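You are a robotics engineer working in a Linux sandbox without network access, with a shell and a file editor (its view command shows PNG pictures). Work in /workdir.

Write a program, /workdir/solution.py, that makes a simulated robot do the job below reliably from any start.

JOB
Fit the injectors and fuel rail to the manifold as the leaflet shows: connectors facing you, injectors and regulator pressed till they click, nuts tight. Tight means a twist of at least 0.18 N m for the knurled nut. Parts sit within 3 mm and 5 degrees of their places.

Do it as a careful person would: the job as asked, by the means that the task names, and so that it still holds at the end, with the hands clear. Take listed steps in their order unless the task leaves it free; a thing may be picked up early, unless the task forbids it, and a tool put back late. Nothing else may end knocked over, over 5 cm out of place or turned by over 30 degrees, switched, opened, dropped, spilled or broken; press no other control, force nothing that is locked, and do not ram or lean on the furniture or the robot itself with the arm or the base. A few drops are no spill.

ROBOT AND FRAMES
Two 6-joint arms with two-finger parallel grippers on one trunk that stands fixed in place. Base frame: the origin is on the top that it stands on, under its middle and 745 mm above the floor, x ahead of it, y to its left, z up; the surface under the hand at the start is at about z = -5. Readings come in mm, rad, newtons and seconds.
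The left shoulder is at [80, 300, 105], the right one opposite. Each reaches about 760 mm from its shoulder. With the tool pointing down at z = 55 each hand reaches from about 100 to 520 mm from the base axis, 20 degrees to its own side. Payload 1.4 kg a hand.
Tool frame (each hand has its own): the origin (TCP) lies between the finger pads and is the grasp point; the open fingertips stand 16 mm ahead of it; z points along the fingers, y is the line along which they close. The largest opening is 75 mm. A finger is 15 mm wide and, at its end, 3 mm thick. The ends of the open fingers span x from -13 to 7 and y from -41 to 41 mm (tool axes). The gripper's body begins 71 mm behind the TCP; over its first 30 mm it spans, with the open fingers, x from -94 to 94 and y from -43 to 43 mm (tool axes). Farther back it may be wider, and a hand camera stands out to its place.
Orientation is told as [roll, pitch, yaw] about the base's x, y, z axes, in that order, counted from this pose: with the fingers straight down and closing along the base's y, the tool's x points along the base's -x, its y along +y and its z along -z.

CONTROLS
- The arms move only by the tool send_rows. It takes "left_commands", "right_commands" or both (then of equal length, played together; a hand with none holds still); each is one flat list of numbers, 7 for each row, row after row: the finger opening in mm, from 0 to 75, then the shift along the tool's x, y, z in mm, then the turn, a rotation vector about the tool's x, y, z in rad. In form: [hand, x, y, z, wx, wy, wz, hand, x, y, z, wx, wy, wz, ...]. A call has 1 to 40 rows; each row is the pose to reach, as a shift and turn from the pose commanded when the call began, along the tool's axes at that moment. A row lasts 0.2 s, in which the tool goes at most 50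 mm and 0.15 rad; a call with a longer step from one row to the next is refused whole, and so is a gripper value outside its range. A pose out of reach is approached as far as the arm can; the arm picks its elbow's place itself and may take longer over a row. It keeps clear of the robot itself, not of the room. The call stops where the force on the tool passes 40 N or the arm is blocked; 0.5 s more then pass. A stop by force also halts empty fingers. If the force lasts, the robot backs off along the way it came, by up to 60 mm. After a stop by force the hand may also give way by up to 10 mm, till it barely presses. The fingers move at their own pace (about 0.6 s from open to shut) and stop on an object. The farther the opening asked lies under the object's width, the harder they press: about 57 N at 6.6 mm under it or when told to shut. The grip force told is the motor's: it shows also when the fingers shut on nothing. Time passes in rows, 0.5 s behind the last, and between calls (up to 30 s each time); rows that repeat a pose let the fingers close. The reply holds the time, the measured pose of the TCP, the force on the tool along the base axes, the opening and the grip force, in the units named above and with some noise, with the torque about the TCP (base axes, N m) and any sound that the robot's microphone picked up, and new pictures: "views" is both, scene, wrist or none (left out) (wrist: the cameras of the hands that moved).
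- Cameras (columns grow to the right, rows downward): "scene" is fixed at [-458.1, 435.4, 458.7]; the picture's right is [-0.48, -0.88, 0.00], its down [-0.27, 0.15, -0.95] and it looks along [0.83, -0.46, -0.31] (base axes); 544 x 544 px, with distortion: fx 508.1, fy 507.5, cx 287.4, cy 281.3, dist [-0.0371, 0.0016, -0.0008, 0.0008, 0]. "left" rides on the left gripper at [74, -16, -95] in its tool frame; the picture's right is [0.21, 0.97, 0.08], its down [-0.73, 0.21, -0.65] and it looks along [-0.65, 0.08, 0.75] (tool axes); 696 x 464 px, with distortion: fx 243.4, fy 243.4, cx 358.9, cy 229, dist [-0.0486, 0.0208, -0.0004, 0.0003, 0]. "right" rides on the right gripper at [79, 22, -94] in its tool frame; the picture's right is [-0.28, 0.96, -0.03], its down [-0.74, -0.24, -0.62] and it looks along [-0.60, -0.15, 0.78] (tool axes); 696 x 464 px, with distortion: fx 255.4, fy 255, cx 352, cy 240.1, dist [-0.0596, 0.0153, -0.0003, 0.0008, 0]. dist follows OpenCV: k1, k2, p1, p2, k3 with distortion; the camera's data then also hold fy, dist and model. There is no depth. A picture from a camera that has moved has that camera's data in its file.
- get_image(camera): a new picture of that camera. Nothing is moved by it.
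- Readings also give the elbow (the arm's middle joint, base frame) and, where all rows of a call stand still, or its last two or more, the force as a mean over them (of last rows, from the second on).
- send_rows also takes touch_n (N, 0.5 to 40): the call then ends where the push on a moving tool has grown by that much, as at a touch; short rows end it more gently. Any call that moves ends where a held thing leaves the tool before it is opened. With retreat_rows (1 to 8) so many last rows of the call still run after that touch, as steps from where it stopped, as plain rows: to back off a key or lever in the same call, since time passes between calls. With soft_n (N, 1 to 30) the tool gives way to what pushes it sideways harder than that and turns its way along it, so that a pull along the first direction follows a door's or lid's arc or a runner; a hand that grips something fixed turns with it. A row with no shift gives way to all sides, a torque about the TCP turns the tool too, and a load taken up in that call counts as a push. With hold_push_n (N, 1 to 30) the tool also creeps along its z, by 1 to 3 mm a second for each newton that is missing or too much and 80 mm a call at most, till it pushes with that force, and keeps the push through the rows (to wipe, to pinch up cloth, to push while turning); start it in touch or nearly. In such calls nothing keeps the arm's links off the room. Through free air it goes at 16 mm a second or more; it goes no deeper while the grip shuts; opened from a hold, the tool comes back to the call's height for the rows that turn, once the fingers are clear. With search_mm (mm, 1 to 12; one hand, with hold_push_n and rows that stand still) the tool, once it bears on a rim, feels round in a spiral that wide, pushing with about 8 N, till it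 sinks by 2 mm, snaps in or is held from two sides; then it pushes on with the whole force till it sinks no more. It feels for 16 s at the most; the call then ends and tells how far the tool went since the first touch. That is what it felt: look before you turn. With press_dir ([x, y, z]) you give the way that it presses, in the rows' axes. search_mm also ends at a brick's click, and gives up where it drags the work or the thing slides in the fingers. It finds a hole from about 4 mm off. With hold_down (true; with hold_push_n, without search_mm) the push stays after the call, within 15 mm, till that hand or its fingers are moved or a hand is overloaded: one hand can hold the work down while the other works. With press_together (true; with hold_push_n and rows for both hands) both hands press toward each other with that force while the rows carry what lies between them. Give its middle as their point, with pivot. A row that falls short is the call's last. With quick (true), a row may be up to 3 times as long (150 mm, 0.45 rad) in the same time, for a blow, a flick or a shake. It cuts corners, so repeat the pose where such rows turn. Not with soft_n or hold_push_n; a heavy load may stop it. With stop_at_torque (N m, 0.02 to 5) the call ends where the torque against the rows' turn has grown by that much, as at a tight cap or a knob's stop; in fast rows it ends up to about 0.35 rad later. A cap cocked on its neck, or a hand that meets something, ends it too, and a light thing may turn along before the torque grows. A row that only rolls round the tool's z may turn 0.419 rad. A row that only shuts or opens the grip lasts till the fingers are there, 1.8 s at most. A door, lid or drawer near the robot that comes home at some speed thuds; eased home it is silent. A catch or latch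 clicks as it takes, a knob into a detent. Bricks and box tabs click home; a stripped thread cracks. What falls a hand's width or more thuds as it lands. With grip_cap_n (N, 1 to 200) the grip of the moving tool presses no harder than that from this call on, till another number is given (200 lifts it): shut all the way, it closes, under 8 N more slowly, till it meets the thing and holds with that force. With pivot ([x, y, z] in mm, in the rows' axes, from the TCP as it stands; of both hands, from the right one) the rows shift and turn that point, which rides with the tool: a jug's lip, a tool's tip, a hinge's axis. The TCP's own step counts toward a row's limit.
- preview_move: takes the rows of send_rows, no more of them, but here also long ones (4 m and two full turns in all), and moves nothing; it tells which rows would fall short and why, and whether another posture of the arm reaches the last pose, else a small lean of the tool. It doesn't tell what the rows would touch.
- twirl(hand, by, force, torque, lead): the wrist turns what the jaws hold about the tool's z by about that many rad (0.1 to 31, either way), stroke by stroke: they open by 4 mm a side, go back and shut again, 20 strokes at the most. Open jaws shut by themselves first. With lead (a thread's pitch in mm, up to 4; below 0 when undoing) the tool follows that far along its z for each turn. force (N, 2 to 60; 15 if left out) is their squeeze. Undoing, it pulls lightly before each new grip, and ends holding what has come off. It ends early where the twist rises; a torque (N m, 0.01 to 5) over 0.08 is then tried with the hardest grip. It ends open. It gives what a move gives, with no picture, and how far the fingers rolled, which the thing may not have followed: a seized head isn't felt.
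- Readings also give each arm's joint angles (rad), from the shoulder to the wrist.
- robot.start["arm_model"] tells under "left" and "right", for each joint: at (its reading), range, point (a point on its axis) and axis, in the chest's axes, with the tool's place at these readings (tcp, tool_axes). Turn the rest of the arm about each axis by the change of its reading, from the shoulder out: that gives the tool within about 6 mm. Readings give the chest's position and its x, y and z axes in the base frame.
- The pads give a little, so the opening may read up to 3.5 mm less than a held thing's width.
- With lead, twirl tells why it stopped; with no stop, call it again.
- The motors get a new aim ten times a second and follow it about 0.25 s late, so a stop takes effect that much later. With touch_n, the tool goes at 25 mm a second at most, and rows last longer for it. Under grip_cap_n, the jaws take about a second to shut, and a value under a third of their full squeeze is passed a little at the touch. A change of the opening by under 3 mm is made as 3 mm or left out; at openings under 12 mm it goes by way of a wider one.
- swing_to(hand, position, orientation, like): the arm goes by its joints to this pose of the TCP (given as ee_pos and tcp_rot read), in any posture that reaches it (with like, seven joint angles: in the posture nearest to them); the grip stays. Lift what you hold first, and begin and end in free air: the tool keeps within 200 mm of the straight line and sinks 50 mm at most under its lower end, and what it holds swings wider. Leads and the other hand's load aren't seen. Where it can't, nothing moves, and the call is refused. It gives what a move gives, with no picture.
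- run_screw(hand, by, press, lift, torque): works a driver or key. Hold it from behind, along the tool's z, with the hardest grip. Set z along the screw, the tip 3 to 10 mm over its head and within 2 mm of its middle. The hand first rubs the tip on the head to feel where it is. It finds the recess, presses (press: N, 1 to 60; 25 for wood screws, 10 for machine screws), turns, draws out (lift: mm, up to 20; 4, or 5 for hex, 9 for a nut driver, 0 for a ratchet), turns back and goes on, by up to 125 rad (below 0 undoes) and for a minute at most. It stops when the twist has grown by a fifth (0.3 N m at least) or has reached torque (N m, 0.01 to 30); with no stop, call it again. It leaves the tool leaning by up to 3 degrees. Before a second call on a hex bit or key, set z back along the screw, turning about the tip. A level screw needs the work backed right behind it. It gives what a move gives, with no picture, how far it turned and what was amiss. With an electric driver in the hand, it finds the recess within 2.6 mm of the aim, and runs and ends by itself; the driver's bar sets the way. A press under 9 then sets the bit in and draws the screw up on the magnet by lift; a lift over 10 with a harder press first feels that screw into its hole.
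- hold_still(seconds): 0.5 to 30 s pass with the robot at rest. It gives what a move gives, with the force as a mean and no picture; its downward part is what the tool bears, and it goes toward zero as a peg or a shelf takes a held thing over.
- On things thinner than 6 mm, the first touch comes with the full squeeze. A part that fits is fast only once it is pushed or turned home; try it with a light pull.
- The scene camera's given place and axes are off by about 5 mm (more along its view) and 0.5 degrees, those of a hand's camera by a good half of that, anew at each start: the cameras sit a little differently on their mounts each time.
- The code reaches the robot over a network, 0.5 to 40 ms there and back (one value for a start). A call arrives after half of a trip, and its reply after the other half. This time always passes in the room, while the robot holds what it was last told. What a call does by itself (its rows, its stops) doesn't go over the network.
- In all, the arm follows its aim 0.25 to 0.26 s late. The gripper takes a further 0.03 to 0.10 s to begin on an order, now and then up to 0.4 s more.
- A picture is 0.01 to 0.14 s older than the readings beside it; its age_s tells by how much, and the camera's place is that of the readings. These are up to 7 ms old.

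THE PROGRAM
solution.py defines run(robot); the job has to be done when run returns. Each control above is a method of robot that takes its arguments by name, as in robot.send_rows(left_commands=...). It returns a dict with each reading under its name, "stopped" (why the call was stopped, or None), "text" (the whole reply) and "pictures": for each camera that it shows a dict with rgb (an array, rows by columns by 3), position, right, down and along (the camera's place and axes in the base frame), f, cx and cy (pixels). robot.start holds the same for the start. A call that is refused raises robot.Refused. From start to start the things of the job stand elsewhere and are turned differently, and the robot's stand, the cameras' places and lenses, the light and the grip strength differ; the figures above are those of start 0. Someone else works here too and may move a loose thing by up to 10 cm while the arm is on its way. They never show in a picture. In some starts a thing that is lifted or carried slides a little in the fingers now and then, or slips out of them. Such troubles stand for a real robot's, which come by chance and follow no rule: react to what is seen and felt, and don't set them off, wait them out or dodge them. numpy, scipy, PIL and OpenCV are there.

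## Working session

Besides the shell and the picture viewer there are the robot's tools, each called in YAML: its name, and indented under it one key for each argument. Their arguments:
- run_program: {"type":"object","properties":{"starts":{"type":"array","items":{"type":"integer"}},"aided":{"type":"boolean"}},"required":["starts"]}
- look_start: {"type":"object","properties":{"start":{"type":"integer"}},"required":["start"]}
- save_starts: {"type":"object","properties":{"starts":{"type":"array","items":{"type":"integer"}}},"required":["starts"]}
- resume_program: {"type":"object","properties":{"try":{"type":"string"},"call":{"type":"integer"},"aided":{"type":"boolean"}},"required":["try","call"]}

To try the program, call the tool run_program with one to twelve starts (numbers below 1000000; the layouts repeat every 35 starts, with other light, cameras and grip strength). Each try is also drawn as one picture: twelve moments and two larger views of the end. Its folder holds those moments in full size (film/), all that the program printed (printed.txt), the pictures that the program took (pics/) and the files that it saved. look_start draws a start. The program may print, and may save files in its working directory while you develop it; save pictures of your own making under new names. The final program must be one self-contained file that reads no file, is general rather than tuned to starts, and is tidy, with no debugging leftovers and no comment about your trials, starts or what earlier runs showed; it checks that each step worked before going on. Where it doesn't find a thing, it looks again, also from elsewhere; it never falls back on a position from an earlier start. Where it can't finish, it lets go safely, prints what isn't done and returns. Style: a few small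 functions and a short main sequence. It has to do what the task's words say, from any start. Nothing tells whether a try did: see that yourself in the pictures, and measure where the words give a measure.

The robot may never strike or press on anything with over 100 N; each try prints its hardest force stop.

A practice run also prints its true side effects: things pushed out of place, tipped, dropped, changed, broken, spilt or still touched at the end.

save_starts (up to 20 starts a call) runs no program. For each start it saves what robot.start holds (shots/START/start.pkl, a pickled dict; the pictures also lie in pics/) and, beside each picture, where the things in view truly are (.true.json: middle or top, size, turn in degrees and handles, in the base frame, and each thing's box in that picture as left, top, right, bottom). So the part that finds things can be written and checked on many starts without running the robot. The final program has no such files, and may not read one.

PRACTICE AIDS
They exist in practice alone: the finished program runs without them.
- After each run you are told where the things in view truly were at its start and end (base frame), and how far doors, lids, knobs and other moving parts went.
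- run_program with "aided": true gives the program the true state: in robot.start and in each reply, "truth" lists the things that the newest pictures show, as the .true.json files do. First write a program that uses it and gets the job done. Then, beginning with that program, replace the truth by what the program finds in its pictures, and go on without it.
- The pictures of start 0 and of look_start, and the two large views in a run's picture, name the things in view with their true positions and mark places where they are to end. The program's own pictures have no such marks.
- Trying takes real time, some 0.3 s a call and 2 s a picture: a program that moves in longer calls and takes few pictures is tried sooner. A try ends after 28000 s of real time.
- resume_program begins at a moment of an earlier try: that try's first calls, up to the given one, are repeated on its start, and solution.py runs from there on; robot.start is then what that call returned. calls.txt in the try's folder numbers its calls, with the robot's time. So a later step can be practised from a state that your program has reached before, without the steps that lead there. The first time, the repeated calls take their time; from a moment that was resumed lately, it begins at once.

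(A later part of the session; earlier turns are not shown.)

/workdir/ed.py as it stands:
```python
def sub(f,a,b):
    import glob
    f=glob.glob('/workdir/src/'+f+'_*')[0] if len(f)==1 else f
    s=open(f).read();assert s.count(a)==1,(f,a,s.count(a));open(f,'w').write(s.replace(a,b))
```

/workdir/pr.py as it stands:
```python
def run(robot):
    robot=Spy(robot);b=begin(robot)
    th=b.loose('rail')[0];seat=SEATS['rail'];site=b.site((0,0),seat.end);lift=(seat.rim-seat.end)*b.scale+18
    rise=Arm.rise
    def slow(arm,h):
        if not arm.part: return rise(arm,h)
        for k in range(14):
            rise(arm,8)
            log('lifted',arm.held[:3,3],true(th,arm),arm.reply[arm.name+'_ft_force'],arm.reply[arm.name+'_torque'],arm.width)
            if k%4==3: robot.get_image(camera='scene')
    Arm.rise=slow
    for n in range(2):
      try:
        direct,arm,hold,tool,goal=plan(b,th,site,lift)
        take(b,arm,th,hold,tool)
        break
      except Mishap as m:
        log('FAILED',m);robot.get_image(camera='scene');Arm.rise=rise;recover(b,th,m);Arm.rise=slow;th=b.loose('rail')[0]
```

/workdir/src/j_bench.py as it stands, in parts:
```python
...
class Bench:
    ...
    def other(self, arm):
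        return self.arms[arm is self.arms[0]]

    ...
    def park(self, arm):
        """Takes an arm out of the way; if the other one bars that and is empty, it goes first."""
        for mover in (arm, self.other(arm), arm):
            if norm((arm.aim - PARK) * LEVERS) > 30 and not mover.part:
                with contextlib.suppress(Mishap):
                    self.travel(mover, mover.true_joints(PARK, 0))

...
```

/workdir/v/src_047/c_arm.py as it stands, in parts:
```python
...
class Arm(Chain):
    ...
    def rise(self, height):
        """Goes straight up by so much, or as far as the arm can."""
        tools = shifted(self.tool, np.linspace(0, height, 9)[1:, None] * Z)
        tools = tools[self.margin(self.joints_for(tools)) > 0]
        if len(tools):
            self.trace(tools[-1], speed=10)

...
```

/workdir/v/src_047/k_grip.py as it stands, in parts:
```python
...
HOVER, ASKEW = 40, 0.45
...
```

```bash
cd /workdir && cat src/c_arm.py src/i_move.py
```

```text
# ---------------------------------------------------------------- arms and cameras

STIFFNESS = np.array([80.0, 80, 80, 10, 10, 10])
FRICTION_LAG, LAG_PER_LOAD = np.array([4, 6, 6, 5, 5, 4.5]) / 1000, np.repeat([0.00065, 0.002], 3)
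WEIGHTS = {"rail": 3.6, "regulator": 0.8, "injector": 0.3}
SLACK = np.array([0, 0, 0, 1.2, 1.5, 0]) / 1000
# Joint offsets, play, flex, and twists of the camera's mount and the arm's foot: usual values and how much they vary.
USUAL_ERRORS = np.r_[[0] * 6, np.array([-3, -0.8, -0.5, -0.6, -0.5, -1.3, 0, 1, 0.5, 4, 10, 0]) / 1000, [0] * 12]
ERROR_SPREAD = np.r_[[0.015] * 3, [0.06] * 3, [0.001] * 6, np.array([0, 0.5, 1, 2, 4, 0]) / 1000, [3] * 3, [0.005] * 3,
                     [2] * 3, 0.002, 0.002, 0]


class Mishap(Exception):
    """A step went wrong, and may be tried again."""


class Moved(Mishap):
    """A thing is not where it was."""


class Hemmed(Mishap):
    """A thing lies where no hand can take it."""


class Astray(Exception):
    """A thing other than the one worked at is not where it was."""


def read_tool(reply, name):
    return pose(reply[name + "_ee_pos"], Rotation.from_euler("xyz", reply[name + "_tcp_rot"]).as_matrix() @ DOWN)


def read_camera(shot):
    u, _, v = np.linalg.svd(np.array([shot["right"], shot["down"], shot["along"]], float).T)
    return pose(shot["position"], u @ v)


class Picture:
    """A hand camera's picture, with the state of the arm that took it."""

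    def __init__(self, arm, shot):
        self.arm, self.rgb, self.opening = arm, shot["rgb"], arm.width
        self.lens = np.array([[shot["f"], 0, shot["cx"]], [0, shot.get("fy", shot["f"]), shot["cy"]], [0, 0, 1]])
        self.distortion = np.array(shot.get("dist", np.zeros(5)), float)
        motors = arm.backward(read_camera(shot) @ inverse(arm.told_mount))
        self.motors = motors if abs(motors - arm.motors).max() < 0.02 else arm.motors
        self.lag = arm.aim - self.motors
        self.locate()

    def locate(self):
        self.joints = self.arm.true_joints(self.motors, self.lag)
        self.tool = self.arm.tool_at(self.joints)
        self.pose = self.tool @ self.arm.mount

    @property
    def eye(self):
        return self.pose[:3, 3]

    def project(self, points):
        local = (points - self.eye) @ self.pose[:3, :3]
        x, y = np.moveaxis(np.clip(local[..., :2] / np.maximum(local[..., 2:], 1), -4, 4), -1, 0)
        k1, k2, p1, p2, k3 = self.distortion
        r = np.minimum(x * x + y * y, 3.8)
        gain = 1 + r * (k1 + r * (k2 + r * k3))
        bent = [x * gain + 2 * p1 * x * y + p2 * (r + 2 * x * x), y * gain + p1 * (r + 2 * y * y) + 2 * p2 * x * y]
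        return np.stack(bent, -1) * self.lens.diagonal()[:2] + self.lens[:2, 2]

    def sights(self, pixels):
        """Directions of pixels in the camera's axes."""
        flat = cv2.undistortPointsIter(np.asarray(pixels, float).reshape(-1, 1, 2), self.lens, self.distortion,
                                       None, None, (cv2.TERM_CRITERIA_COUNT, 12, 0))[:, 0]
        return np.c_[flat, np.ones(len(flat))]

    def rays(self, pixels):
        return unit(self.sights(pixels) @ self.pose[:3, :3].T)

    @property
    @functools.lru_cache(maxsize=8)
    def lab(self):
        return cv2.GaussianBlur(cv2.cvtColor(self.rgb.astype(np.float32) / 255, cv2.COLOR_RGB2Lab), (0, 0), 0.5)

    def sample(self, pixels):
        flat = pixels.reshape(len(pixels), -1, 2).astype(np.float32)
        return cv2.remap(self.lab, flat, None, cv2.INTER_CUBIC, borderMode=cv2.BORDER_REPLICATE).reshape(*pixels.shape[:-1], 3)

    def unhidden(self):
        """1 where the picture shows something other than its own hand."""
        mask = np.zeros(self.rgb.shape[:2], np.uint8)
        mask[5:-5, 5:-5] = 1
        for corners in fingers(round(self.opening)).solids + PALM.solids[:1]:
            cv2.fillConvexPoly(mask, cv2.convexHull(self.project(apply(self.tool, corners)).astype(np.int32)), 0)
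        return cv2.erode(mask, np.ones((5, 5)))

    def read(self, layer, points):
        """A layer's values where the points show, and zero where they lie outside the picture."""
        pixels = np.where(((points - self.eye) @ self.pose[:3, 2] > 15)[..., None], self.project(points), -9)
        flat = pixels.reshape(len(pixels), -1, 2).astype(np.float32)
        return cv2.remap(layer, flat, None, cv2.INTER_LINEAR).reshape(points.shape[:-1] + layer.shape[2:])

    def shows(self, points):
        """Which points lie in the picture and not behind its own hand."""
        pixels = self.project(points)
        height, width = self.rgb.shape[:2]
        inside = (pixels > 4).all(-1) & (pixels < [width - 5, height - 5]).all(-1) & ((points - self.eye) @ self.pose[:3, 2] > 15)
        local = apply(inverse(self.tool), np.vstack([self.eye, points[inside]]))
        inside[inside] = ~(fingers(round(self.opening)) + PALM).hides(local[0], local[1:], slack=-1.5)
        return inside


class Arm(Chain):
    """An arm that is driven in true joint angles, which differ from its motors' by self.errors."""

    def __init__(self, robot, name):
        super().__init__(robot.start, name)
        self.robot, self.name = robot, name
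        self.opening, self.part, self.grip, self.first_grip, self.shunned = 75.0, None, None, None, []
        self.told_mount = inverse(read_tool(robot.start, name)) @ read_camera(robot.start["pictures"][name])
        self.hear(robot.start)
        self.home, self.aim, self.bias = self.motors, self.motors, np.zeros(6)
        self.assume(USUAL_ERRORS)

    def assume(self, errors):
        self.errors, self.mount = errors, nudge(self.told_mount, errors[18:24])
        self.foot, self.trim = nudge(pose(self.base), errors[24:]) @ pose(-self.base), np.eye(4)
        self.zeroing = np.r_[(self.forward(self.home) - self.forward(self.home + errors[:6]))[:3, 3], 0, 0, 0]

    def hear(self, reply):
        """Takes the motors' angles from the coarse joint readings and the finer reading of the tool's place."""
        q = np.array(reply[self.name + "_joint angles"])[JOINTS]
        tool, weights = self.forward(q), np.repeat([0.0055, 1], 3)
        slopes = self.jacobian(q, tool[:3, 3]) * weights[:, None]
        misses = twist_between(tool, read_tool(reply, self.name)) * weights
        self.reply, self.motors = reply, q + np.linalg.solve(slopes.T @ slopes + np.eye(6), slopes.T @ misses)

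    @property
    def joints(self):
        return self.true_joints(self.motors, self.aim - self.motors)

    @property
    def tool(self):
        return self.tool_at(self.joints)

    @property
    def held(self):
        return self.tool @ self.grip

    @property
    def width(self):
        return self.reply[self.name + "_gripper_width"]

    def true_joints(self, motors, lag):
        play, flex = self.errors[6:18].reshape(2, 6)
        weight = self.weight(motors)
        return motors + self.offsets(motors) + play * np.tanh(lag / 0.002) + flex * weight + SLACK * np.tanh(weight / 0.05)

    def offsets(self, motors):
        """The joints' offsets, with the shift that makes the tool's place read true in the home posture."""
        shift = np.linalg.inv(self.jacobian(motors, Z) + 1e-9 * np.eye(6)) @ self.zeroing
        return self.errors[:6] + shift / np.maximum(abs(shift).max(-1, keepdims=True) / 0.14, 1)

    def doubt(self, motors):
        """How many mm the tool may be off where the arm is stretched so far that this shift falls short."""
        return norm((self.jacobian(motors, Z) @ (self.offsets(motors) - self.errors[:6])[..., None])[..., 0] - self.zeroing) / 2

    def motors_for(self, q):
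        motors = q
        for _ in range(5):
            motors = motors + q - self.true_joints(motors, 0)
        return motors

    def tool_at(self, q):
        return self.trim @ self.foot @ self.forward(q)

    def joints_for(self, tool):
        return self.backward(inverse(self.trim @ self.foot) @ tool)

    def margin(self, q):
        """Distance to the nearest joint limit; negative where q is out of reach."""
        q = q - self.offsets(q)
        return np.nan_to_num(np.minimum(q - self.limits[:, 0], self.limits[:, 1] - q).min(-1), nan=-1)

    def within_reach(self, tool):
        """A tool pose, leant outward as far as the wrist needs it."""
        tools = tool @ pose(axes=about(Y, np.linspace(0, -0.5, 26)))
        return tools[np.argmax(self.margin(self.joints_for(tools)) > 0.02)]

    def heard_click(self):
        return any(sound in self.reply["text"] for sound in ("snap", "click"))

    def look(self):
        return Picture(self, self.robot.get_image(camera=self.name)["pictures"][self.name])

    def play(self, aims, opening=None, **options):
        """Sends motor angles, one set a row, with more rows between those that lie too far apart."""
        self.opening = self.opening if opening is None else float(np.clip(opening, 0, 75))
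        if np.isnan(aims).any():
            raise Mishap("a pose is out of reach")
        aims = np.vstack([self.aim, np.clip(aims, self.limits[:, 0] + 0.004, self.limits[:, 1] - 0.004)])
        counts = 1 + (spacing(self.forward(aims)) / 44).astype(int)
        aims = np.vstack([np.linspace(a, b, count + 1)[1:] for a, b, count in zip(aims, aims[1:], counts)])
        for first in range(0, len(aims), 40):
            chunk = aims[first:first + 40]
            steps = inverse(self.forward(self.aim)) @ self.forward(chunk)
            rows = np.c_[np.full(len(chunk), self.opening), steps[:, :3, 3], rotvec(steps[:, :3, :3])]
            try:
                self.hear(self.robot.send_rows(**{self.name + "_commands": rows.ravel().tolist()}, **options))
            except self.robot.Refused as refusal:
                raise Mishap(f"the {self.name} arm refused a move") from refusal
            self.aim = chunk[-1]
            self.check()

    def check(self):
        if self.reply["stopped"] or "short" in self.reply["text"]:
            self.aim = self.motors
            raise Mishap(f"the {self.name} arm stopped: {self.reply['stopped'] or 'a row fell short'}")
        if self.part and self.width < 1.5:
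            raise Mishap(f"the {self.name} hand has lost its part")

    def glide(self, aims, speed=35.0, rest=0, **options):
        """Moves through motor angles at so many mm a row, easing in and out."""
        corners = np.vstack([self.aim, aims])
        dense = np.vstack([np.linspace(a, b, 12, endpoint=False) for a, b in itertools.pairwise(corners)] + [corners[-1]])
        way = np.r_[0, np.cumsum(spacing(self.forward(dense)) + 1e-6)]
        count = int(way[-1] / speed + 1.9)
        pace = np.minimum(1, np.minimum(np.arange(count) + 0.6, count - np.arange(count) - 0.5) / 1.3)
        marks = np.cumsum(pace) / pace.sum() * way[-1]
        rows = np.stack([np.interp(np.r_[marks, [way[-1]] * rest], way, column) for column in dense.T], 1)
        self.play(rows, **options)

    def lean(self, force, point):
        """How far the aim has to lie beyond the motors for a point on the tool to push with a force."""
        return force @ self.jacobian(self.joints, point)[:3] / STIFFNESS / 1000

    def aim_for(self, motors):
        """The aim that holds the motors at these angles against the held thing's weight and what else was learnt."""
        if not self.part:
            return motors + self.bias
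        middle = (self.forward(motors) @ self.grip @ pose(self.part.kind.middle))[..., :3, 3]
        return motors + self.bias + WEIGHTS.get(self.part.kind.name, 0) * self.jacobian(motors, middle)[..., 2, :] / STIFFNESS / 1000

    def trace(self, *tools, speed=12.0, lean=0.0, **options):
        """Moves straight through tool poses at so many mm a row, leading each joint by its friction."""
        rows = [self.tool]
        for tool in tools:
            count = int(spacing(np.array([rows[-1], tool]))[0] / speed) + 1
            rows += list(nudge(rows[-1], np.linspace(0, twist_between(rows[-1], tool), count + 1)[1:]))
        wanted = self.motors_for(self.joints_for(np.array(rows)))
        lag = FRICTION_LAG + LAG_PER_LOAD * abs(self.weight(wanted[1:])) - self.errors[6:12]
        lead = lag * np.tanh((np.diff(wanted, axis=0) * (len(rows) - 1) / 0.0012) ** 3)
        self.play(self.aim_for(wanted[1:]) + lead + np.linspace(0, lean + np.zeros(6), len(rows))[1:], **options)

    def learn(self, tool, rate):
        """Shifts later aims by a share of what the arm is off a pose."""
        self.bias = np.clip(self.bias + rate * np.nan_to_num(self.joints_for(tool) - self.joints), -0.04, 0.04)

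    def settle(self, tool, tolerance=1.0, point=(0, 0, 12), tries=4, speed=12.0):
        """In free air, brings a point of the tool to within the tolerance of where a pose puts it."""
        for _ in range(tries):
            self.trace(tool, speed=speed)
            miss = apply(self.tool, [point])[0] - apply(tool, [point])[0]
            if norm(miss) < tolerance:
                break
            self.learn(tool, 0.5)
        log('    settle', self.name, _ + 1, miss, self.bias * 1000)  # DBG
        return norm(miss)

    def rise(self, height):
        """Goes straight up by so much, or as far as the arm can."""
        tools = shifted(self.tool, np.linspace(0, height, 9)[1:, None] * Z)
        tools = tools[self.margin(self.joints_for(tools)) > 0]
        if len(tools):
            self.trace(tools[-1], speed=10)

    def set_jaws(self, opening, force=200):
        """The jaws shake the joints loose, so the aim is first brought back to where the arm is."""
        self.play([self.aim_for(self.motors)])
        self.play([self.aim], opening, grip_cap_n=force)

    def recall_aim(self):
        """In free air, tells the robot the aim outright, as rows only tell changes and their errors add up."""
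        t = self.forward(self.aim)
        turn = Rotation.from_matrix(t[:3, :3] @ DOWN).as_euler("xyz")
        with contextlib.suppress(self.robot.Refused):
            self.hear(self.robot.swing_to(hand=self.name, position=t[:3, 3].tolist(), orientation=turn.tolist(),
                                          like=self.reply[self.name + "_joint angles"]))
            self.check()


# ---------------------------------------------------------------- keeping clear

LEVERS = np.array([400, 450, 400, 230, 180, 130])


@functools.lru_cache(maxsize=None)
def hand_balls(opening):
    """Points on the gripper, each with the room that it needs."""
    coarse, fine = FINGER.skin(9), FINGER.skin(3)
    finger = np.vstack([fine[fine[:, 2] > -10], coarse[coarse[:, 2] <= -10]]) + [0, opening / 2, 0]
    points = np.vstack([finger, finger * [1, -1, 1], PALM.skin(14)])
    return np.c_[points, np.clip(0.05 * (norm(points - 16 * Z) - 20), 0, 5)]


def balls(arm, q, opening, load=np.zeros((0, 3))):
    """Centres and radii of balls that cover a load, the hand, its camera and, last, the arm."""
    tool, joints, axes = arm.links(q)
    camera = np.c_[np.linspace([-20, 0, -125], apply(arm.mount, [-12 * Z])[0], 5), [10, 10, 10, 12, 20]]
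    hand = np.vstack([np.c_[load, np.zeros(len(load))], hand_balls(round(opening)), camera])
    shoulder, elbow, wrist, centre = np.moveaxis(joints[..., 1:5, :], -2, 0)
    links = [centre - 58 * arm.side * axes[..., 4, :], wrist, 0.75 * wrist + 0.25 * elbow, 0.45 * wrist + 0.55 * elbow,
             elbow, 0.7 * elbow + 0.3 * shoulder]
    centres = np.concatenate([apply(tool, hand[:, :3]), np.stack(links, -2)], -2)
    return apply(arm.trim @ arm.foot, centres), np.r_[hand[:, 3], 40, 40, 42, 50, 60, 42]


def arm_shape(arm, q):
    """The room that an arm takes up, with some to spare."""
    centres, radii = balls(arm, q, arm.width)
    ball = np.vstack([circle(8), 0.6 * circle(4) + 0.9 * Z, 0.6 * circle(4) - 0.9 * Z])
    shape = fingers(round(arm.width)) + PALM + (arm.part.kind.shape.moved(arm.grip) if arm.part else Shape())
    return shape.moved(arm.tool_at(q)) + Shape([centre + 1.25 * radius * ball
                                                for centre, radius in [*zip(centres[-11:], radii[-11:]), (arm.base + 10 * X, 66)]])


def clearance(arm, q, opening, solid, load=np.zeros((0, 3)), most=25):
    """For each posture, how far the arm stays from the solid and from its own upper arm, and how far above the bench."""
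    centres, radii = balls(arm, q, opening, load)
    gaps = np.concatenate([solid.gap(centres[:, :-11], most + 5), solid.gap(centres[:, -11:], most + 60)], 1) - radii
    shoulder, elbow = np.moveaxis(arm.links(q)[1][:, 1:3, None], 1, 0)
    ahead, way = centres[:, -7::-5] - shoulder, unit(elbow - shoulder)
    own = norm(ahead - np.clip((ahead * way).sum(-1), 0, UPPER_ARM)[..., None] * way) - 53
    return np.minimum(gaps.min(1), own.min(1)), (centres[..., 2] - radii).min(1)


def route(arm, goal, opening, solid, load):
    """Postures by which the arm gets to a goal, keeping the more clear the farther it is from both ends."""
    ends = np.array([arm.joints, goal])
    if np.isnan(goal).any():
        raise Mishap("a pose is out of reach")
    end_gaps, end_heights = clearance(arm, ends, opening, solid, load)

    def free(q):
        away = np.maximum(norm((q[:, None] - ends) * LEVERS) - 50, 0)
        gaps, heights = clearance(arm, q, opening, solid, load)
        return ((gaps >= np.minimum(22, (np.minimum(0.7 * end_gaps - 0.5, np.minimum(end_gaps - 0.5, 10)) + 0.12 * away).min(1)))
                & (heights >= np.minimum(85, (end_heights - 8 + 0.25 * away).min(1))))

    centres = np.vstack([ends, ends.mean(0)])
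    rises = np.zeros((3, 6))
    rises[:, 1:3] = np.linalg.pinv(arm.jacobian(centres, arm.forward(centres)[:, :3, 3])[:, :3, 1:3], rcond=0.08)[..., 2]
    for spread in (0.0004, 0.0015, 0.003):
        nodes = (centres + RANDOM.uniform(20, 260, (25, 3, 1)) * (rises + spread * RANDOM.normal(size=(25, 3, 6)))).reshape(-1, 6)
        nodes = arm.true_joints(np.clip(np.vstack([nodes, PARK]), *(arm.limits + [0.03, -0.03]).T), 0)
        nodes = np.vstack([ends, nodes[free(nodes)]])
        lengths, tested = norm((nodes[:, None] - nodes) * LEVERS) + 60, set()
        while len(tested) < 150 and (before := dijkstra(lengths, indices=0, return_predecessors=True)[1])[1] >= 0:
            path = [1]
            while path[0]:
                path.insert(0, before[path[0]])
            for a, b in set(itertools.pairwise(path)) - tested:
                tested.add((a, b))
                if not free(np.linspace(nodes[a], nodes[b], int(lengths[a, b] / 16))).all():
                    lengths[a, b] = lengths[b, a] = 0
                    break
            else:
                return nodes[path[1:]]
    raise Mishap(f"the {arm.name} arm finds no free way")


def viewpoint(arm, points, landmarks, solid, screen, other_eyes):
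    """A posture from which the arm's camera sees the points well, and the landmarks too, from another side than other eyes."""
    middle, count = points.mean(0), 30000
    ways = unit(RANDOM.normal(size=(count, 3)) * [1, 1, 0.6] + 0.9 * Z)
    distances = RANDOM.uniform(150, 300, count) + 0.3 * norm(points - middle).max()
    right = unit(np.cross(ways, RANDOM.normal(size=(count, 3))))
    axes = np.stack([right, np.cross(right, ways), -ways], -1) @ spin(RANDOM.normal(size=(count, 3)) * [0.12, 0.25, 0] - 0.3 * X)
    cameras = pose(middle + distances[:, None] * ways, axes)
    q, seen = arm.joints_for(cameras @ inverse(arm.mount)), apply(inverse(cameras), np.vstack([middle, landmarks]))
    outside = ramp((abs(seen[..., :2] / np.maximum(seen[..., 2:], 1) + [0, 0.15]) / [1.3, 0.7]).max(-1), 0.65, 1)
    costs = distances / 120 + norm((q - arm.joints) * LEVERS) / 1200 + 2 * outside[:, 0] + 2 * outside[:, 1:].mean(1) ** (1 if landmarks is points else 2)
    costs += sum(2 * (ways @ unit(eye - middle)) ** 2 for eye in other_eyes) + norm((q[:, None] - SURVEY) * LEVERS).min(1) / 400
    order = np.flatnonzero((arm.margin(q) > 0.05) & (ways[:, 2] > 0.3))
    order, least, best = order[np.argsort(costs[order])][:3000], np.inf, np.full(6, np.nan)
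    while len(order) and costs[order[0]] + 0.5 < least:
        batch, order = order[:150], order[150:]
        gaps, heights = clearance(arm, q[batch], arm.width, solid)
        for k in batch[(gaps >= 25) & (heights > 50)][:25]:
            cost = costs[k] + 5 * screen.hides(cameras[k, :3, 3], np.vstack([points, points + 12 * unit(points - middle)])).mean()
            least, best = (cost, q[k]) if cost < least else (least, best)
    return best
```

```bash
cd /workdir && cat src/j_bench.py; cat build.py; cat pf.py
```

```text
# ---------------------------------------------------------------- what stands where

class Thing:
    def __init__(self, kind, t):
        self.kind, self.pose, self.mishaps = kind, t, 0
        self.fitted = self.fast = self.hemmed = self.confirmed = False
        if kind.name in ("seal", "spacer") and t[2, 2] < 0:
            self.pose = t @ pose(kind.skin.max(0) * Z, DOWN)

    @property
    def shape(self):
        return self.kind.shape.moved(self.pose)

    @property
    def middle(self):
        return apply(self.pose, [self.kind.middle])[0]


def align(picture, shape, t, screens, swing):
    """Corrects a picture's pose, and for now its arm's, by where it shows a shape whose pose is known."""
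    arm, doubt = picture.arm, picture.arm.doubt(picture.motors)
    twists = leeway(t, 1.5 + doubt, swing, picture.tool[:3, 3])
    seen, support, _ = fit(shape, t, [picture], twists, screens, 60 + int(60 * doubt), 12 + 3 * doubt)
    log('    register', arm.name, '%.2f' % support, twist_between(picture.tool, t @ inverse(seen) @ picture.tool) * [1, 1, 1, 1e3, 1e3, 1e3], 'doubt %.1f' % doubt)  # DBG
    if support > 0.25:
        arm.trim = t @ inverse(seen) @ arm.trim
        picture.locate()
    return picture


class Bench:
    """The arms, and all that is known of the things round them."""

    def __init__(self, arms):
        self.arms, self.things, self.latest, self.looks_under = arms, [], None, 0
        for arm in arms:
            lift_clear(arm)
        for variety in 0, 0.08, 0.12:
            pictures = survey(arms, variety)
            points = calibrate(arms, pictures)
            self.manifold, support, self.scale = find_manifold(pictures)
            log('manifold', support, self.scale)  # DBG
            if support > 0.36 - variety:
                break
        else:
            raise Mishap("the manifold was not found")
        balance_colours(arms, pictures, self.manifold, self.scale)
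        self.kinds, self.block = make_kinds(self.scale), MANIFOLD.moved(scale=self.scale)
        self.fixed = [self.block.moved(self.manifold), find_leaflet(pictures, points, self.manifold), find_neighbours(pictures), TRUNK]
        self.take_stock(pictures)
        for p in pictures: keep(p, 'cal')  # DBG
        if len(self.things) < sum(kind.count for kind in self.kinds.values()):
            self.search()

    def site(self, at, z):
        """The pose at a place of the manifold's drawing."""
        return self.manifold @ pose(self.scale * np.array([*at, z]))

    def other(self, arm):
        return self.arms[arm is self.arms[0]]

    def of_kind(self, kind):
        return [thing for thing in self.things if thing.kind is kind]

    def loose(self, name):
        return [thing for thing in self.of_kind(self.kinds[name]) if not thing.fitted]

    def screens(self, *but):
        held = [arm.part for arm in self.arms]
        return self.fixed + [thing.shape for thing in self.things if thing not in [*but, *held]]

    def solid(self, arm, *but):
        """All that an arm has to keep clear of."""
        return sum(self.screens(*but), arm_shape(self.other(arm), self.other(arm).joints))

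    def take_stock(self, pictures, near=None):
        """Looks for the things that are missing: first for clear sightings, then for fainter and tumbled ones."""
        for least, tumbled in [(0.8, False), (0.8, True), (0.68, False), (0.68, True)] + [(0.6, False), (0.6, True)] * (near is None):
            for kind in self.kinds.values():
                known = [thing.pose for thing in self.of_kind(kind)]
                if not known and kind.name == "rail":
                    t, support = (find_toppled_rail if tumbled else find_rail)(kind, pictures, self.scale, self.screens())
                    self.things += [Thing(kind, t)] if support > least * kind.support else []
                elif len(known) < kind.count:
                    self.things += [Thing(kind, t) for t in sightings(kind, pictures, self.screens(), known, least, tumbled, near)]
        tint_layer.cache_clear()
        log('stock', *[f'{t.kind.name}{t.middle.round()}' for t in self.things])  # DBG

    def travel(self, arm, goal, opening=None):
        """Takes an arm and its load to a posture, round whatever is in the way."""
        arm.trim, arm.bias = np.eye(4), np.zeros(6)
        arm.recall_aim()
        load = apply(arm.grip, arm.part.kind.shape.skin(7)) if arm.part else np.zeros((0, 3))
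        postures = route(arm, goal, arm.width, self.solid(arm), load)
        log('  travel', arm.name, len(postures), goal)  # DBG
        arm.glide(arm.aim_for(arm.motors_for(postures)), speed=30 if arm.part else 40, rest=1)
        if opening and abs(opening - arm.width) > 2:
            arm.play([arm.aim], opening)

    def park(self, arm):
        """Takes an arm out of the way; if the other one bars that and is empty, it goes first."""
        for mover in (arm, self.other(arm), arm):
            if norm((arm.aim - PARK) * LEVERS) > 30 and not mover.part:
                with contextlib.suppress(Mishap):
                    self.travel(mover, mover.true_joints(PARK, 0))

    def approach(self, arm, tool, lift, opening=None):
        """Takes a hand to so far above a pose."""
        self.park(self.other(arm))
        self.latest = arm, arm.joints_for(tool)
        self.travel(arm, arm.joints_for(arm.within_reach(shifted(tool, lift * Z))), opening)

    def view(self, arms, points, thing=None, other_eyes=()):
        """Has the arms in turn take pictures of the points, each from another side; of a thing's, with the manifold in view."""
        pictures, landmarks = [], apply(self.manifold, self.scale * np.c_[PORTS + STUDS, [0] * 6]) if thing else points
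        for arm in arms:
            goal = viewpoint(arm, points, landmarks, self.solid(arm), self.solid(arm, thing), [*other_eyes, *(p.eye for p in pictures)])
            with contextlib.suppress(Mishap):
                self.travel(arm, goal, 1)
                pictures.append(arm.look())
        return pictures

    def register(self, picture):
        """Aligns a picture by the manifold."""
        other = self.other(picture.arm)
        rails = [thing for thing in self.things if thing.fitted and thing.kind.name == "rail"]
        shape = sum((rail.kind.shape.moved(pose(RAIL_HEIGHT * self.scale * Z)) for rail in rails), self.block)
        screens = self.screens(*rails)[len(self.fixed):] + [arm_shape(other, other.joints)]
        return align(picture, shape, self.manifold, screens, 0.005)

    def refit(self, thing, pictures, tumbled=False, least=0.45):
        """Brings a thing's pose up to date, and tells whether the pictures show it near there."""
        screens = self.screens(thing)
        t, support, _ = fit(thing.kind.shape, thing.pose, pictures, thing.kind.leeway(thing.pose, 2, tumbled), screens, 40, 12)
        worth, t = right_way_round(thing.kind, t, support, pictures, screens, tumbled)
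        log('    refit', thing.kind.name, '%.2f %.2f' % (support, worth), twist_between(thing.pose, t) * [1, 1, 1, 57, 57, 57])  # DBG
        snap('refit', thing.kind, t, pictures, screens)  # DBG
        if worth > least:
            thing.pose = t
        return worth > least

    def gone(self, thing, pictures):
        """Whether the pictures should show a loose thing at its place, but don't."""
        kind, screens, points = thing.kind, self.screens(thing), apply(thing.pose, thing.kind.inside)
        views = [p for p in best_views([] if thing.fitted else pictures, thing.pose, kind.inside, 3, screens)
                 if (p.shows(points) & ~sum(screens, Shape()).hides(p.eye, points) & (norm(points - p.eye) < 380)).mean() > 0.3]
        return bool(views) and all(fit(kind.shape, thing.pose, [p], kind.leeway(thing.pose, 3, False), screens, 40, 12)[1] < 0.4 * kind.support
                                   for p in views)

    def search(self, near=None):
        """Looks from above for things that are missing: round a place, or all over the bench."""
        everywhere, pictures = [[x, y, 0] for y in range(490, -500, -140) for x in range(90, 700, 140)], []
        for spot in everywhere if near is None else near * [1, 1, 0] + np.vstack([0 * Z, 110 * circle(7)]):
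            arm = self.arms[int((spot if near is None else near)[1] < 0)]
            self.park(self.other(arm))
            pictures += self.view([arm], spot + 150 * circle(12), other_eyes=spot + circle(3))
        pickle.dump((near, [pack(p) for p in pictures]), open('s/%04d_search.pkl' % CALLS[0], 'wb'))  # DBG
        if pictures:
            self.things = [thing for thing in self.things if not self.gone(thing, pictures)]
            self.take_stock(pictures, near)
        return pictures

    def find_again(self, thing):
        """Looks for a thing round its last place, then right there, and then everywhere."""
        count, alike = len(self.things), len(self.of_kind(thing.kind))
        self.things.remove(thing)
        views = best_views(self.search(thing.middle), thing.pose, thing.kind.inside, 3, self.screens())
        if len(self.of_kind(thing.kind)) < alike and views and self.refit(thing, views, tumbled=True, least=0.68):
            self.things.append(thing)
        if len(self.things) < count:
            self.search()
        for found in self.of_kind(thing.kind):
            if norm(found.middle - thing.middle) < 10:
                found.mishaps, found.fast, found.hemmed, found.confirmed = thing.mishaps, thing.fast, thing.hemmed, True
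# build.py [probe.py [state.pkl]] -> solution.py ; no args: final (DBG lines stripped)
import os,sys,glob,base64,zlib
s=''.join(open(f).read() for f in sorted(glob.glob('/workdir/src/*.py')))
if len(sys.argv)==1: s=''.join(l for l in s.splitlines(True) if not l.rstrip().endswith('# DBG'))
else:
    s+=open('/workdir/dbg.py').read()
    s+='STATE=%s\n'%('pickle.loads(zlib.decompress(base64.b64decode(%r)))'%base64.b64encode(zlib.compress(open(sys.argv[2],'rb').read())) if len(sys.argv)>2 else None)
    s+='STATES=[%s]\n'%','.join('pickle.loads(zlib.decompress(base64.b64decode(%r)))'%base64.b64encode(zlib.compress(open(f,'rb').read())) for f in glob.glob('/workdir/st/*.pkl')*(len(sys.argv)==2 and 'FRESH' not in os.environ))
    s+=open(sys.argv[1]).read()
open('/workdir/solution.py','w').write(s);compile(s,'solution.py','exec');print(len(s.splitlines()),'lines')
def judge(robot,b):
    T={}
    for c in ([-60,60],[-60,-60],[80,0]):
        for a in b.arms:
            b.park(b.other(a));b.view([a],apply(b.site(c,50),60*circle(8)))
            for t in robot.truth: T[(t['name'],*np.round(np.array(t['centre'])/1).tolist())]=t
    for a in b.arms: b.park(a)
    robot.get_image(camera='scene')
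    for t in robot.truth: T[(t['name'],*np.round(np.array(t['centre'])/1).tolist())]=t
    pickle.dump((b.scale,list(T.values())),open('truth.pkl','wb'))
def run(robot):
    robot=Spy(robot);b=None
    try:
        b=begin(robot)
        if CALLS[0]<20 and 'drop_test' in globals(): return drop_test(b)
        for n,sites,f in STEPS:
            for at in sites:
                if not any(t.fitted and t.kind.name==n and offset(b.site(at,0),t.pose)[0]<9 for t in b.things): install(b,n,at,f)
        log('ALLDONE')
    except Exception: log('FAILED',traceback.format_exc()[-500:])
    if b: judge(robot,b)
```

```bash
cd /workdir && diff -rq src v/src_047; N=40 W=170 A=0 ./lg 047_start92 'MISHAP|state|plan regul' | tail -25; ls runs/047_start92/s | tail -12
```

```text
404 683 == state done spacer cpu 226 real 1257
424 721 == state over injector cpu 234 real 1312
445 749 == state seen injector cpu 236 real 1344
471 783 == state done injector cpu 239 real 1377
493 822 == state over injector cpu 249 real 1435
522 858 == state seen injector cpu 251 real 1477
545 896 == state done injector cpu 254 real 1510
569 936 == state over injector cpu 263 real 1563
589 964 == state seen injector cpu 265 real 1592
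612 1000 == state done injector cpu 268 real 1627
635 1042 == state over injector cpu 279 real 1684
700 1103 == state seen injector cpu 284 real 1764
723 1140 == state done injector cpu 287 real 1800
744 1186 == state over rail cpu 308 real 1893
766 1215 == state done rail cpu 310 real 1927
779 1239 MISHAP the left arm stopped: stopped in row 5 (left hand): the held thing left the tool
779 1239 == state mishap cpu 314 real 1954
863 1449 MISHAP the right arm stopped: stopped in row 8 (right hand): the held thing left the tool
863 1449 == state mishap cpu 464 real 2312
995 1728 == state over nut cpu 661 real 2699
1058 1788 == state seen nut cpu 666 real 2765
1232 2007 == state seen nut cpu 669 real 2970
1446 2263 == state seen nut cpu 671 real 3242
1470 2299 == state done nut cpu 675 real 3270
1513 2385 == state over nut cpu 696 real 3352
1893_refit.pkl
1908_sight.jpg
1908_sight.pkl
1908_state.pkl
1912_state.pkl
1940_refit.jpg
1940_refit.pkl
1940_search.pkl
2084_search.pkl
2228_search.pkl
2372_search.pkl
2511_search.pkl
```

```bash
cd /workdir && cat dbg.py; cat lg; cat mis; cat j1.py; sed -n 1,30p src/a_geom.py
```

```text
import pickle,time,os,base64,zlib,traceback
OUT=open('out.txt','w');CALLS=[0,0.0];T0=time.time();NS=[0];os.makedirs('s',exist_ok=True)
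import collections
def log(*a): print('%d %.0f'%tuple(CALLS),*a,file=OUT,flush=True)
np.set_printoptions(suppress=True,linewidth=200,precision=2)
def slim(r): return {k:v for k,v in r.items() if k!='pictures'}
def pack(p,tag='',**kw): return dict(tag=tag,hand=p.arm.name,errors=p.arm.errors.copy(),foot=p.arm.foot,told_mount=p.arm.told_mount,gains=getattr(p.arm,'gains',None),jpg=cv2.imencode('.jpg',p.rgb,[1,97,cv2.IMWRITE_JPEG_SAMPLING_FACTOR,cv2.IMWRITE_JPEG_SAMPLING_FACTOR_444])[1],**{k:v for k,v in p.__dict__.items() if k in('opening','lens','distortion','motors','lag','pose','tool','joints')},**kw)
LOG=[]
def keep(p,tag,**kw): LOG.append(pack(p,tag,**kw));return p
def dump(robot,**kw): pickle.dump((slim(robot.start),LOG,kw),open('log.pkl','wb'))
def vcrop(p,c,size,out=330,up=Z,gain=1.):
    z=unit(c-p.eye);x=unit(np.cross(z,up));y=np.cross(z,x);g=np.linspace(-size/2,size/2,out);U,V=np.meshgrid(g,g)
    uv=p.project(c+U[...,None]*x+V[...,None]*y).astype(np.float32);im=cv2.remap(p.rgb[...,::-1],uv[...,0],uv[...,1],cv2.INTER_CUBIC)
    if gain!=1: im=(255*(im/255.)**(1/gain)).astype(np.uint8)
    def f(P):
        d=np.asarray(P,float)-p.eye;d=d*(norm(c-p.eye)/(d@z))[...,None];return (np.stack([d@x,d@y],-1)/size+.5)*(out-1)
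    return im,f
def snap(tag,kind,t,pictures,screens=()):
    ims=[];c=apply(t,[(kind.skin.min(0)+kind.skin.max(0))/2])[0]
    for p in pictures[:4]:
        im,f=vcrop(p,c,2*kind.radius+40,520 if kind.name=='rail' else 260,up=Z+.01*X,gain=1.2)
        for u in f(outline(kind.shape,t,p,screens)[0]): cv2.circle(im,tuple((np.clip(u,-999,999)*16).astype(int)),10,(255,0,255),-1,cv2.LINE_AA,4)
        cv2.putText(im,'%d %s %s'%(CALLS[0],tag,p.arm.name[0]),(3,14),0,.5,(0,255,255),1,cv2.LINE_AA);ims.append(im)
    if ims: cv2.imwrite('s/%04d_%s.jpg'%(CALLS[0],tag),np.hstack(ims))
    if KEEP: pickle.dump((kind.name,t,[pack(p) for p in pictures]),open('s/%04d_%s.pkl'%(CALLS[0],tag),'wb'))
KEEP=True
STD=('stops so','t:','left_','right_','chest ','left joints','right joints')
class Spy:
    def __init__(s,robot): s.r=robot;s.start=robot.start;s.Refused=robot.Refused;s.truth=[]
    def __getattr__(s,n):
        f=getattr(s.r,n)
        def g(**k):
            try: r=f(**k)
            except s.Refused as e: log('!! refused',n,e);raise
            CALLS[0]+=1;CALLS[1]=r.get('t',CALLS[1]);s.truth=r.get('truth') or s.truth
            x=[l for l in r['text'].split('\n') if l and not l.startswith(STD)]
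            if (x or r.get('stopped')) and n!='get_image': log('!!',n,r.get('stopped'),' | '.join(x)[:400])
            return r
        return g
def save_state(b,tag=''):
    S=dict(call=CALLS[0],manifold=b.manifold,scale=b.scale,fixed=[f.solids for f in b.fixed[1:3]],things=[(t.kind.name,{k:v for k,v in t.__dict__.items() if k!='kind'}) for t in b.things],
           arms=[dict({k:v for k,v in a.__dict__.items() if k not in('robot','reply','part')},part=b.things.index(a.part) if a.part else None,reply={k:v for k,v in a.reply.items() if k.startswith(('left_','right_'))}) for a in b.arms])
    pickle.dump(S,open('s/%04d_state.pkl'%CALLS[0],'wb'));log('== state',tag,'cpu %.0f real %.0f'%(time.process_time(),time.time()-T0))
def load_state(S,robot):
    b=Bench.__new__(Bench);b.manifold,b.scale=S['manifold'],S['scale'];b.kinds=make_kinds(b.scale);b.block=MANIFOLD.moved(scale=b.scale)
    b.fixed=[b.block.moved(b.manifold),*map(Shape,S['fixed']),TRUNK];b.things=[];b.arms=[];b.latest=None;b.looks_under=0;CALLS[0]=S['call']
    for n,d in S['things']: t=Thing(b.kinds[n],d['pose']);t.__dict__.update(d);b.things.append(t)
    for d in S['arms']:
        a=Arm.__new__(Arm);a.shunned=[];a.__dict__.update(d);a.robot=robot;a.part=None if d['part'] is None else b.things[d['part']];b.arms.append(a)
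        if robot: a.hear(robot.start)
    return b
def tr(robot,name,near=None):
    L=[t for t in robot.truth if name in t['name']]
    if near is not None: L=sorted(L,key=lambda t:norm(np.array(t['centre'])-near))[:1]
    return [(t['centre'],'tilt',t['tilt'],'yaw',t['yaw'],t['foot_top_z']) for t in L]
def shot(b,tag,c,size=70,arms=None):
    ims=[vcrop(a.look(),c,size,260,up=Z+.01*X,gain=1.2)[0] for a in arms or b.arms];cv2.putText(ims[0],'%d %s'%(CALLS[0],tag),(3,14),0,.5,(0,255,255),1,cv2.LINE_AA);cv2.imwrite('s/%04d_%s.jpg'%(CALLS[0],tag),np.hstack(ims))
ROBOT=[None]
def begin(robot):
    ROBOT[0]=robot
    if STATE: return load_state(STATE,robot)
    arms=[Arm(robot,n) for n in('left','right')]
    for S in STATES:
        if all(abs(d['told_mount']-a.told_mount).max()<.6 for d,a in zip(S['arms'],arms)):
            for a in arms: a.glide([a.aim-[0,.25,0,0,0,0]],opening=0);a.recall_aim();a.glide([PARK])
            n=CALLS[0];b=load_state(S,robot);CALLS[0]=n
            for a in b.arms: a.hear(arms[1].reply)
            return b
    b=Bench(arms);save_state(b,'survey');dump(robot);LOG.clear();return b
def true(thing,arm=None):
    c=apply(arm.tool@arm.grip,[thing.kind.middle])[0] if arm and arm.part else thing.middle
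    return tr(ROBOT[0],dict(injector='orange',rail='fuel',regulator='pressure').get(thing.kind.name,thing.kind.name),c) if ROBOT[0] else ''
#!/bin/bash
grep -v 'None stops so far' runs/$1/out.txt | awk -v a=${A:-0} '$1+0>=a || $1+0==0' | grep -E "${2:-MISHAP|!!|Error|Mishap}" | sed -E "s/'//g; s/\.0\b//g; s/ +/ /g; s/\[ /[/g; s/,//g; s/\(the readings.*//; s/; the commanded.*//" | cut -c1-${W:-170} | head -n ${N:-30}
#!/bin/bash
for d in runs/$1_*; do echo "== $d"; grep -h "MISHAP" $d/out.txt | sed -E "s/^([0-9]+) [0-9]+ MISHAP /\1 /; s/\[\(\[.*//; s/the (left|right) arm stopped: (stopped)?( in row [0-9]+)?//; s/\(the readings.*measured one//; s/; the commanded.*measured one//; s/'//g; s/, (trace|glide), play, check//; s/set_in, bring, //; s/the force on the tool passed its limit at/force/; s/the held thing left the tool/SLIP/" | cut -c1-100 | head -${N:-10}; done
import pickle,glob,numpy as np,sys
np.set_printoptions(suppress=True,linewidth=200,precision=1)
for f in sorted(glob.glob('runs/%s_*/truth.pkl'%sys.argv[1])):
    if 'ALLDONE' not in open(f[:-9]+'out.txt').read(): print(f,'FAILED');continue
    s,T=pickle.load(open(f,'rb'))
    g=lambda n:[t for t in T if n in t['name'] and 'stand' not in t['name']]
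    r=g('fuel')[0];h=np.mean([t['centre'][2] for t in g('seal')]) if g('seal') else np.nan
    I=sorted(g('orange'),key=lambda t:-t['centre'][1])
    print(f[5:-10],'%.2f'%s,'yaw',[int((t['yaw']-r['yaw']+45)%90-45) for t in I],'tilt',max(t['tilt'] for t in I+g('nut')+g('pressure')+g('seal')+[r]),'z',*[np.array([(t['centre'][2]-h)/s for t in g(n)]) for n in('seal','orange','spacer','nut','fuel','pressure')])
"""Fits seals, spacers, injectors, fuel rail, nuts and regulator to the manifold.

Lengths are in mm, angles in rad, and poses are 4 x 4 matrices in the base frame.
"""
import collections
import contextlib
import functools
import itertools

import cv2
import numpy as np
from scipy.optimize import least_squares
from scipy.sparse.csgraph import dijkstra
from scipy.spatial import ConvexHull
from scipy.spatial.transform import Rotation

# ---------------------------------------------------------------- geometry

X, Y, Z = np.eye(3)
DOWN = np.diag([-1.0, 1.0, -1.0])
RANDOM = np.random.default_rng(0)


def norm(v):
    return np.linalg.norm(v, axis=-1)


def unit(v):
    return np.asarray(v, float) / np.maximum(norm(v), 1e-9)[..., None]
```

```bash
cd /workdir && N=24 W=260 A=1895 ./lg 047_start92 '.' ; sed -n '1905,1916p' runs/047_start92/calls.txt | cut -c1-160; ls runs/047_start92/s | grep state | tail -5
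```

```text
1895 2999 settle left 1 [-1.28 -0.01 0.04] [0. 0. 0. 0. 0. 0.]
1896 3000 settle left 1 [-0.14 0.72 -0.21] [0. 0. 0. 0. 0. 0.]
1898 3002 grip regulator width 31 of 32.1 49.3 off [-0.22 0.01 -0.13]
1900 3005 travel left 2 [1.4 0.74 0.82 0.72 2.49 0.6 ]
1902 3013 settle left 1 [-0.69 1.33 -0.72] [0. 0. 0. 0. 0. 0.]
1903 3014 travel right 3 [-1.1 -0.44 2.86 0.32 0.19 1.84]
1907 3024 register left 0.39 [-1.09 0.38 -1.2 4.98 7.77 -0.25] doubt 0
1908 3024 register right 0.44 [0.24 0.47 0.08 0.99 4.43 1.12] doubt 0.1
1908 3024 sight regulator 0.41 1 [2.34 0.23 3.85 -0.16 1.35 0.42]
1908 3024 == state over regulator cpu 772 real 4001
1911 3028 settle left 3 [3.97 3.79 -4.08] [12.01 -6.73 -3.55 -6.24 4.06 0.81]
1912 3028 !! send_rows None left hand out of reach approached as far as the arm can: row 1 (row 1: the arm would meet the other arm; short by 9 mm and 0.017 rad)
1912 3028 MISHAP the left arm stopped: a row fell short [set_in feel_in trace play check] [([283 -237 178] tilt 1 yaw -67 [149 208])]
1912 3028 == state mishap cpu 772 real 4011
1913 3029 !! send_rows None left hand out of reach approached as far as the arm can: row 1 (row 1: the arm would meet the other arm; short by 16 mm and 0.017 rad)
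1914 3030 !! send_rows None left hand out of reach approached as far as the arm can: row 1 (row 1: the arm would meet the other arm; short by 9 mm and 0.017 rad)
1915 3031 travel left 1 [-0.34 -0.61 1.89 1.3 1.55 0.01]
1917 3037 travel right 2 [-0.54 -0.59 2.4 1.19 1.2 1.84]
1920 3044 travel right 2 [-0.12 0.29 1.73 1.09 0.93 1.23]
1923 3048 travel right 2 [0.22 -0.3 2.04 1.25 1.14 1.69]
1926 3053 travel right 1 [0.26 -0.45 2.28 1.37 1.17 1.96]
1929 3056 travel right 2 [-0.46 -0.28 2.4 1.24 1.19 0.53]
1932 3060 travel right 1 [-0.68 -0.14 2.26 1.19 1.33 0.89]
1935 3064 travel right 1 [-0.68 -0.21 2.21 1.11 1.31 1.48]
1905 3023.8 s send_rows
1906 3023.8 s get_image
1907 3023.9 s get_image
1908 3024.0 s get_image
1909 3025.7 s send_rows
1910 3026.7 s send_rows
1911 3027.6 s send_rows
1912 3028.4 s send_rows
1913 3029.1 s send_rows
1914 3029.9 s send_rows
1915 3030.6 s swing_to
1916 3035.4 s send_rows
1772_state.pkl
1802_state.pkl
1838_state.pkl
1908_state.pkl
1912_state.pkl
```

```bash
cd /workdir && cat > e.py <<'EOF'
from ed import sub
sub('c','''    def true_joints(self, motors, lag):''','''    @property
    def gripping(self):
        return not self.opening and self.width > 4

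    def true_joints(self, motors, lag):''')
sub('l','''any(arm.part and arm.width < 4 for arm in bench.arms)''','''any(arm.part and not arm.gripping for arm in bench.arms)''')
sub('l','''            if arm.part and arm.width > 4:
                arm.rise(HOVER)''','''            if arm.gripping:
                bench.park(bench.other(arm))
            if arm.gripping and arm.part:
                arm.rise(HOVER)''')
EOF
PYTHONPATH=. python3 e.py && grep -n "opening" src/d_cal.py | head; sed -e "s/^        if CALLS\[0\]<20.*/        for a in b.arms:\n            if a.part: recover(b,a.part,Mishap('resumed'))/" pf.py > pr.py && python3 build.py pr.py runs/047_start92/s/1912_state.pkl
```

```text
17:    arm.glide([arm.aim - [0, 0.25, 0, 0, 0, 0]], opening=0)
2114 lines
```

resume_program:
  try: "047_start92"
  call: 1912
  aided: true

```text
start 92: the program ran to its end; ended at 3209 s after 113 calls; force stops 0; side effects: none; picture: runs/048_start92/film.png
truly, at the start (base frame, mm): injector seal middle [393.0, 392.0, -3.0], turned -175.0 degrees; injector seal middle [519.0, 134.0, -3.0], turned -43.0 degrees; injector seal middle [44.0, -115.0, -3.0], turned -66.0 degrees; fuel rail middle [201.0, -75.0, 16.0], turned -95.0 degrees; rail spacer middle [209.0, -253.0, 26.0], turned 83.0 degrees; rail spacer middle [289.0, -414.0, 26.0], turned -128.0 degrees; orange injector middle [465.0, -6.0, 5.0], turned -28.0 degrees; orange injector middle [225.0, 228.0, 2.0], turned 85.0 degrees; orange injector middle [247.0, 76.0, 2.0], turned -8.0 degrees; knurled nut middle [96.0, -422.0, 0.0], turned -158.0 degrees; pressure regulator middle [124.0, -65.0, 12.0], turned -174.0 degrees; injector stand middle [421.0, 205.0, 6.0], turned -90.0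 degrees; leaflet middle [585.0, -130.0, 127.0], turned -102.0 degrees; regulator stand middle [169.0, -370.0, 2.0], turned -135.0 degrees; leaflet middle [621.0, 610.0, 127.0], turned 169.0 degrees
truly, at the end (base frame, mm): injector seal middle [289.0, -203.0, 40.0], turned -66.0 degrees; injector seal middle [305.0, -127.0, 40.0], turned -121.0 degrees; injector seal middle [339.0, 24.0, 40.0], turned -90.0 degrees; injector seal middle [322.0, -52.0, 40.0], turned -173.0 degrees; fuel rail middle [326.0, -96.0, 124.0], turned -102.0 degrees; rail spacer middle [356.0, -19.0, 73.0], turned 152.0 degrees; rail spacer middle [323.0, -171.0, 73.0], turned -137.0 degrees; orange injector middle [315.0, -50.0, 70.0], turned -102.0 degrees; orange injector middle [331.0, 26.0, 70.0], turned -102.0 degrees; orange injector middle [281.0, -202.0, 70.0], turned -101.0 degrees; orange injector middle [298.0, -126.0, 70.0], turned -102.0 degrees; knurled nut middle [323.0, -171.0, 119.0], turned -165.0 degrees; knurled nut middle [356.0, -19.0, 119.0], turned -44.0 degrees; pressure regulator middle [279.0, -242.0, 166.0], turned -65.0 degrees; regulator stand middle [169.0, -370.0, 2.0], turned -135.0 degrees; injector stand middle [421.0, 205.0, 6.0], turned -90.0 degrees
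```

```bash
cd /workdir; N=30 W=200 ./lg 048_start92 'MISHAP|!!|state|plan|inspect|DONE|FAIL|let go'; python3 j1.py 048
```

```text
1912 0 MISHAP resumed [] []
1912 0 == state mishap cpu 2 real 2383
1914 3033 !! send_rows None right hand out of reach approached as far as the arm can: row 1 (row 1: the arm would meet the other arm; short by 4 mm and 0.035 rad)
1926 3060 let go 43.7 43.8
1928 3063 plan regulator [208.77 39.2 20. ] direct 1.67 left hold 0 pitch -68 [277.54 -240.79 144.43]
1946 3092 == state over regulator cpu 15 real 2494
1958 3107 let go 43.7 43.5
1967 3119 inspect regulator aside 0.3 height 3.3 tilt 0.7 yaw 97.7 False [([279 -241 171] tilt 0 yaw -65 [141 201])]
1967 3119 == state seen regulator cpu 17 real 2542
1981 3143 !! send_rows None heard: snap
1992 3157 inspect regulator aside 0.6 height -0.6 tilt 1.4 yaw 97.9 True [([279 -242 166] tilt 0 yaw -65 [136 195])]
1992 3157 == state done regulator cpu 19 real 2585
1992 3157 ALLDONE
048_start92 1.02 yaw [0, 0, 0, 1] tilt 1 z [0. 0. 0. 0.] [29.4 29.4 29.4 29.4] [32.3 32.3] [77.4 77.4] [82.3] [123.4]
```

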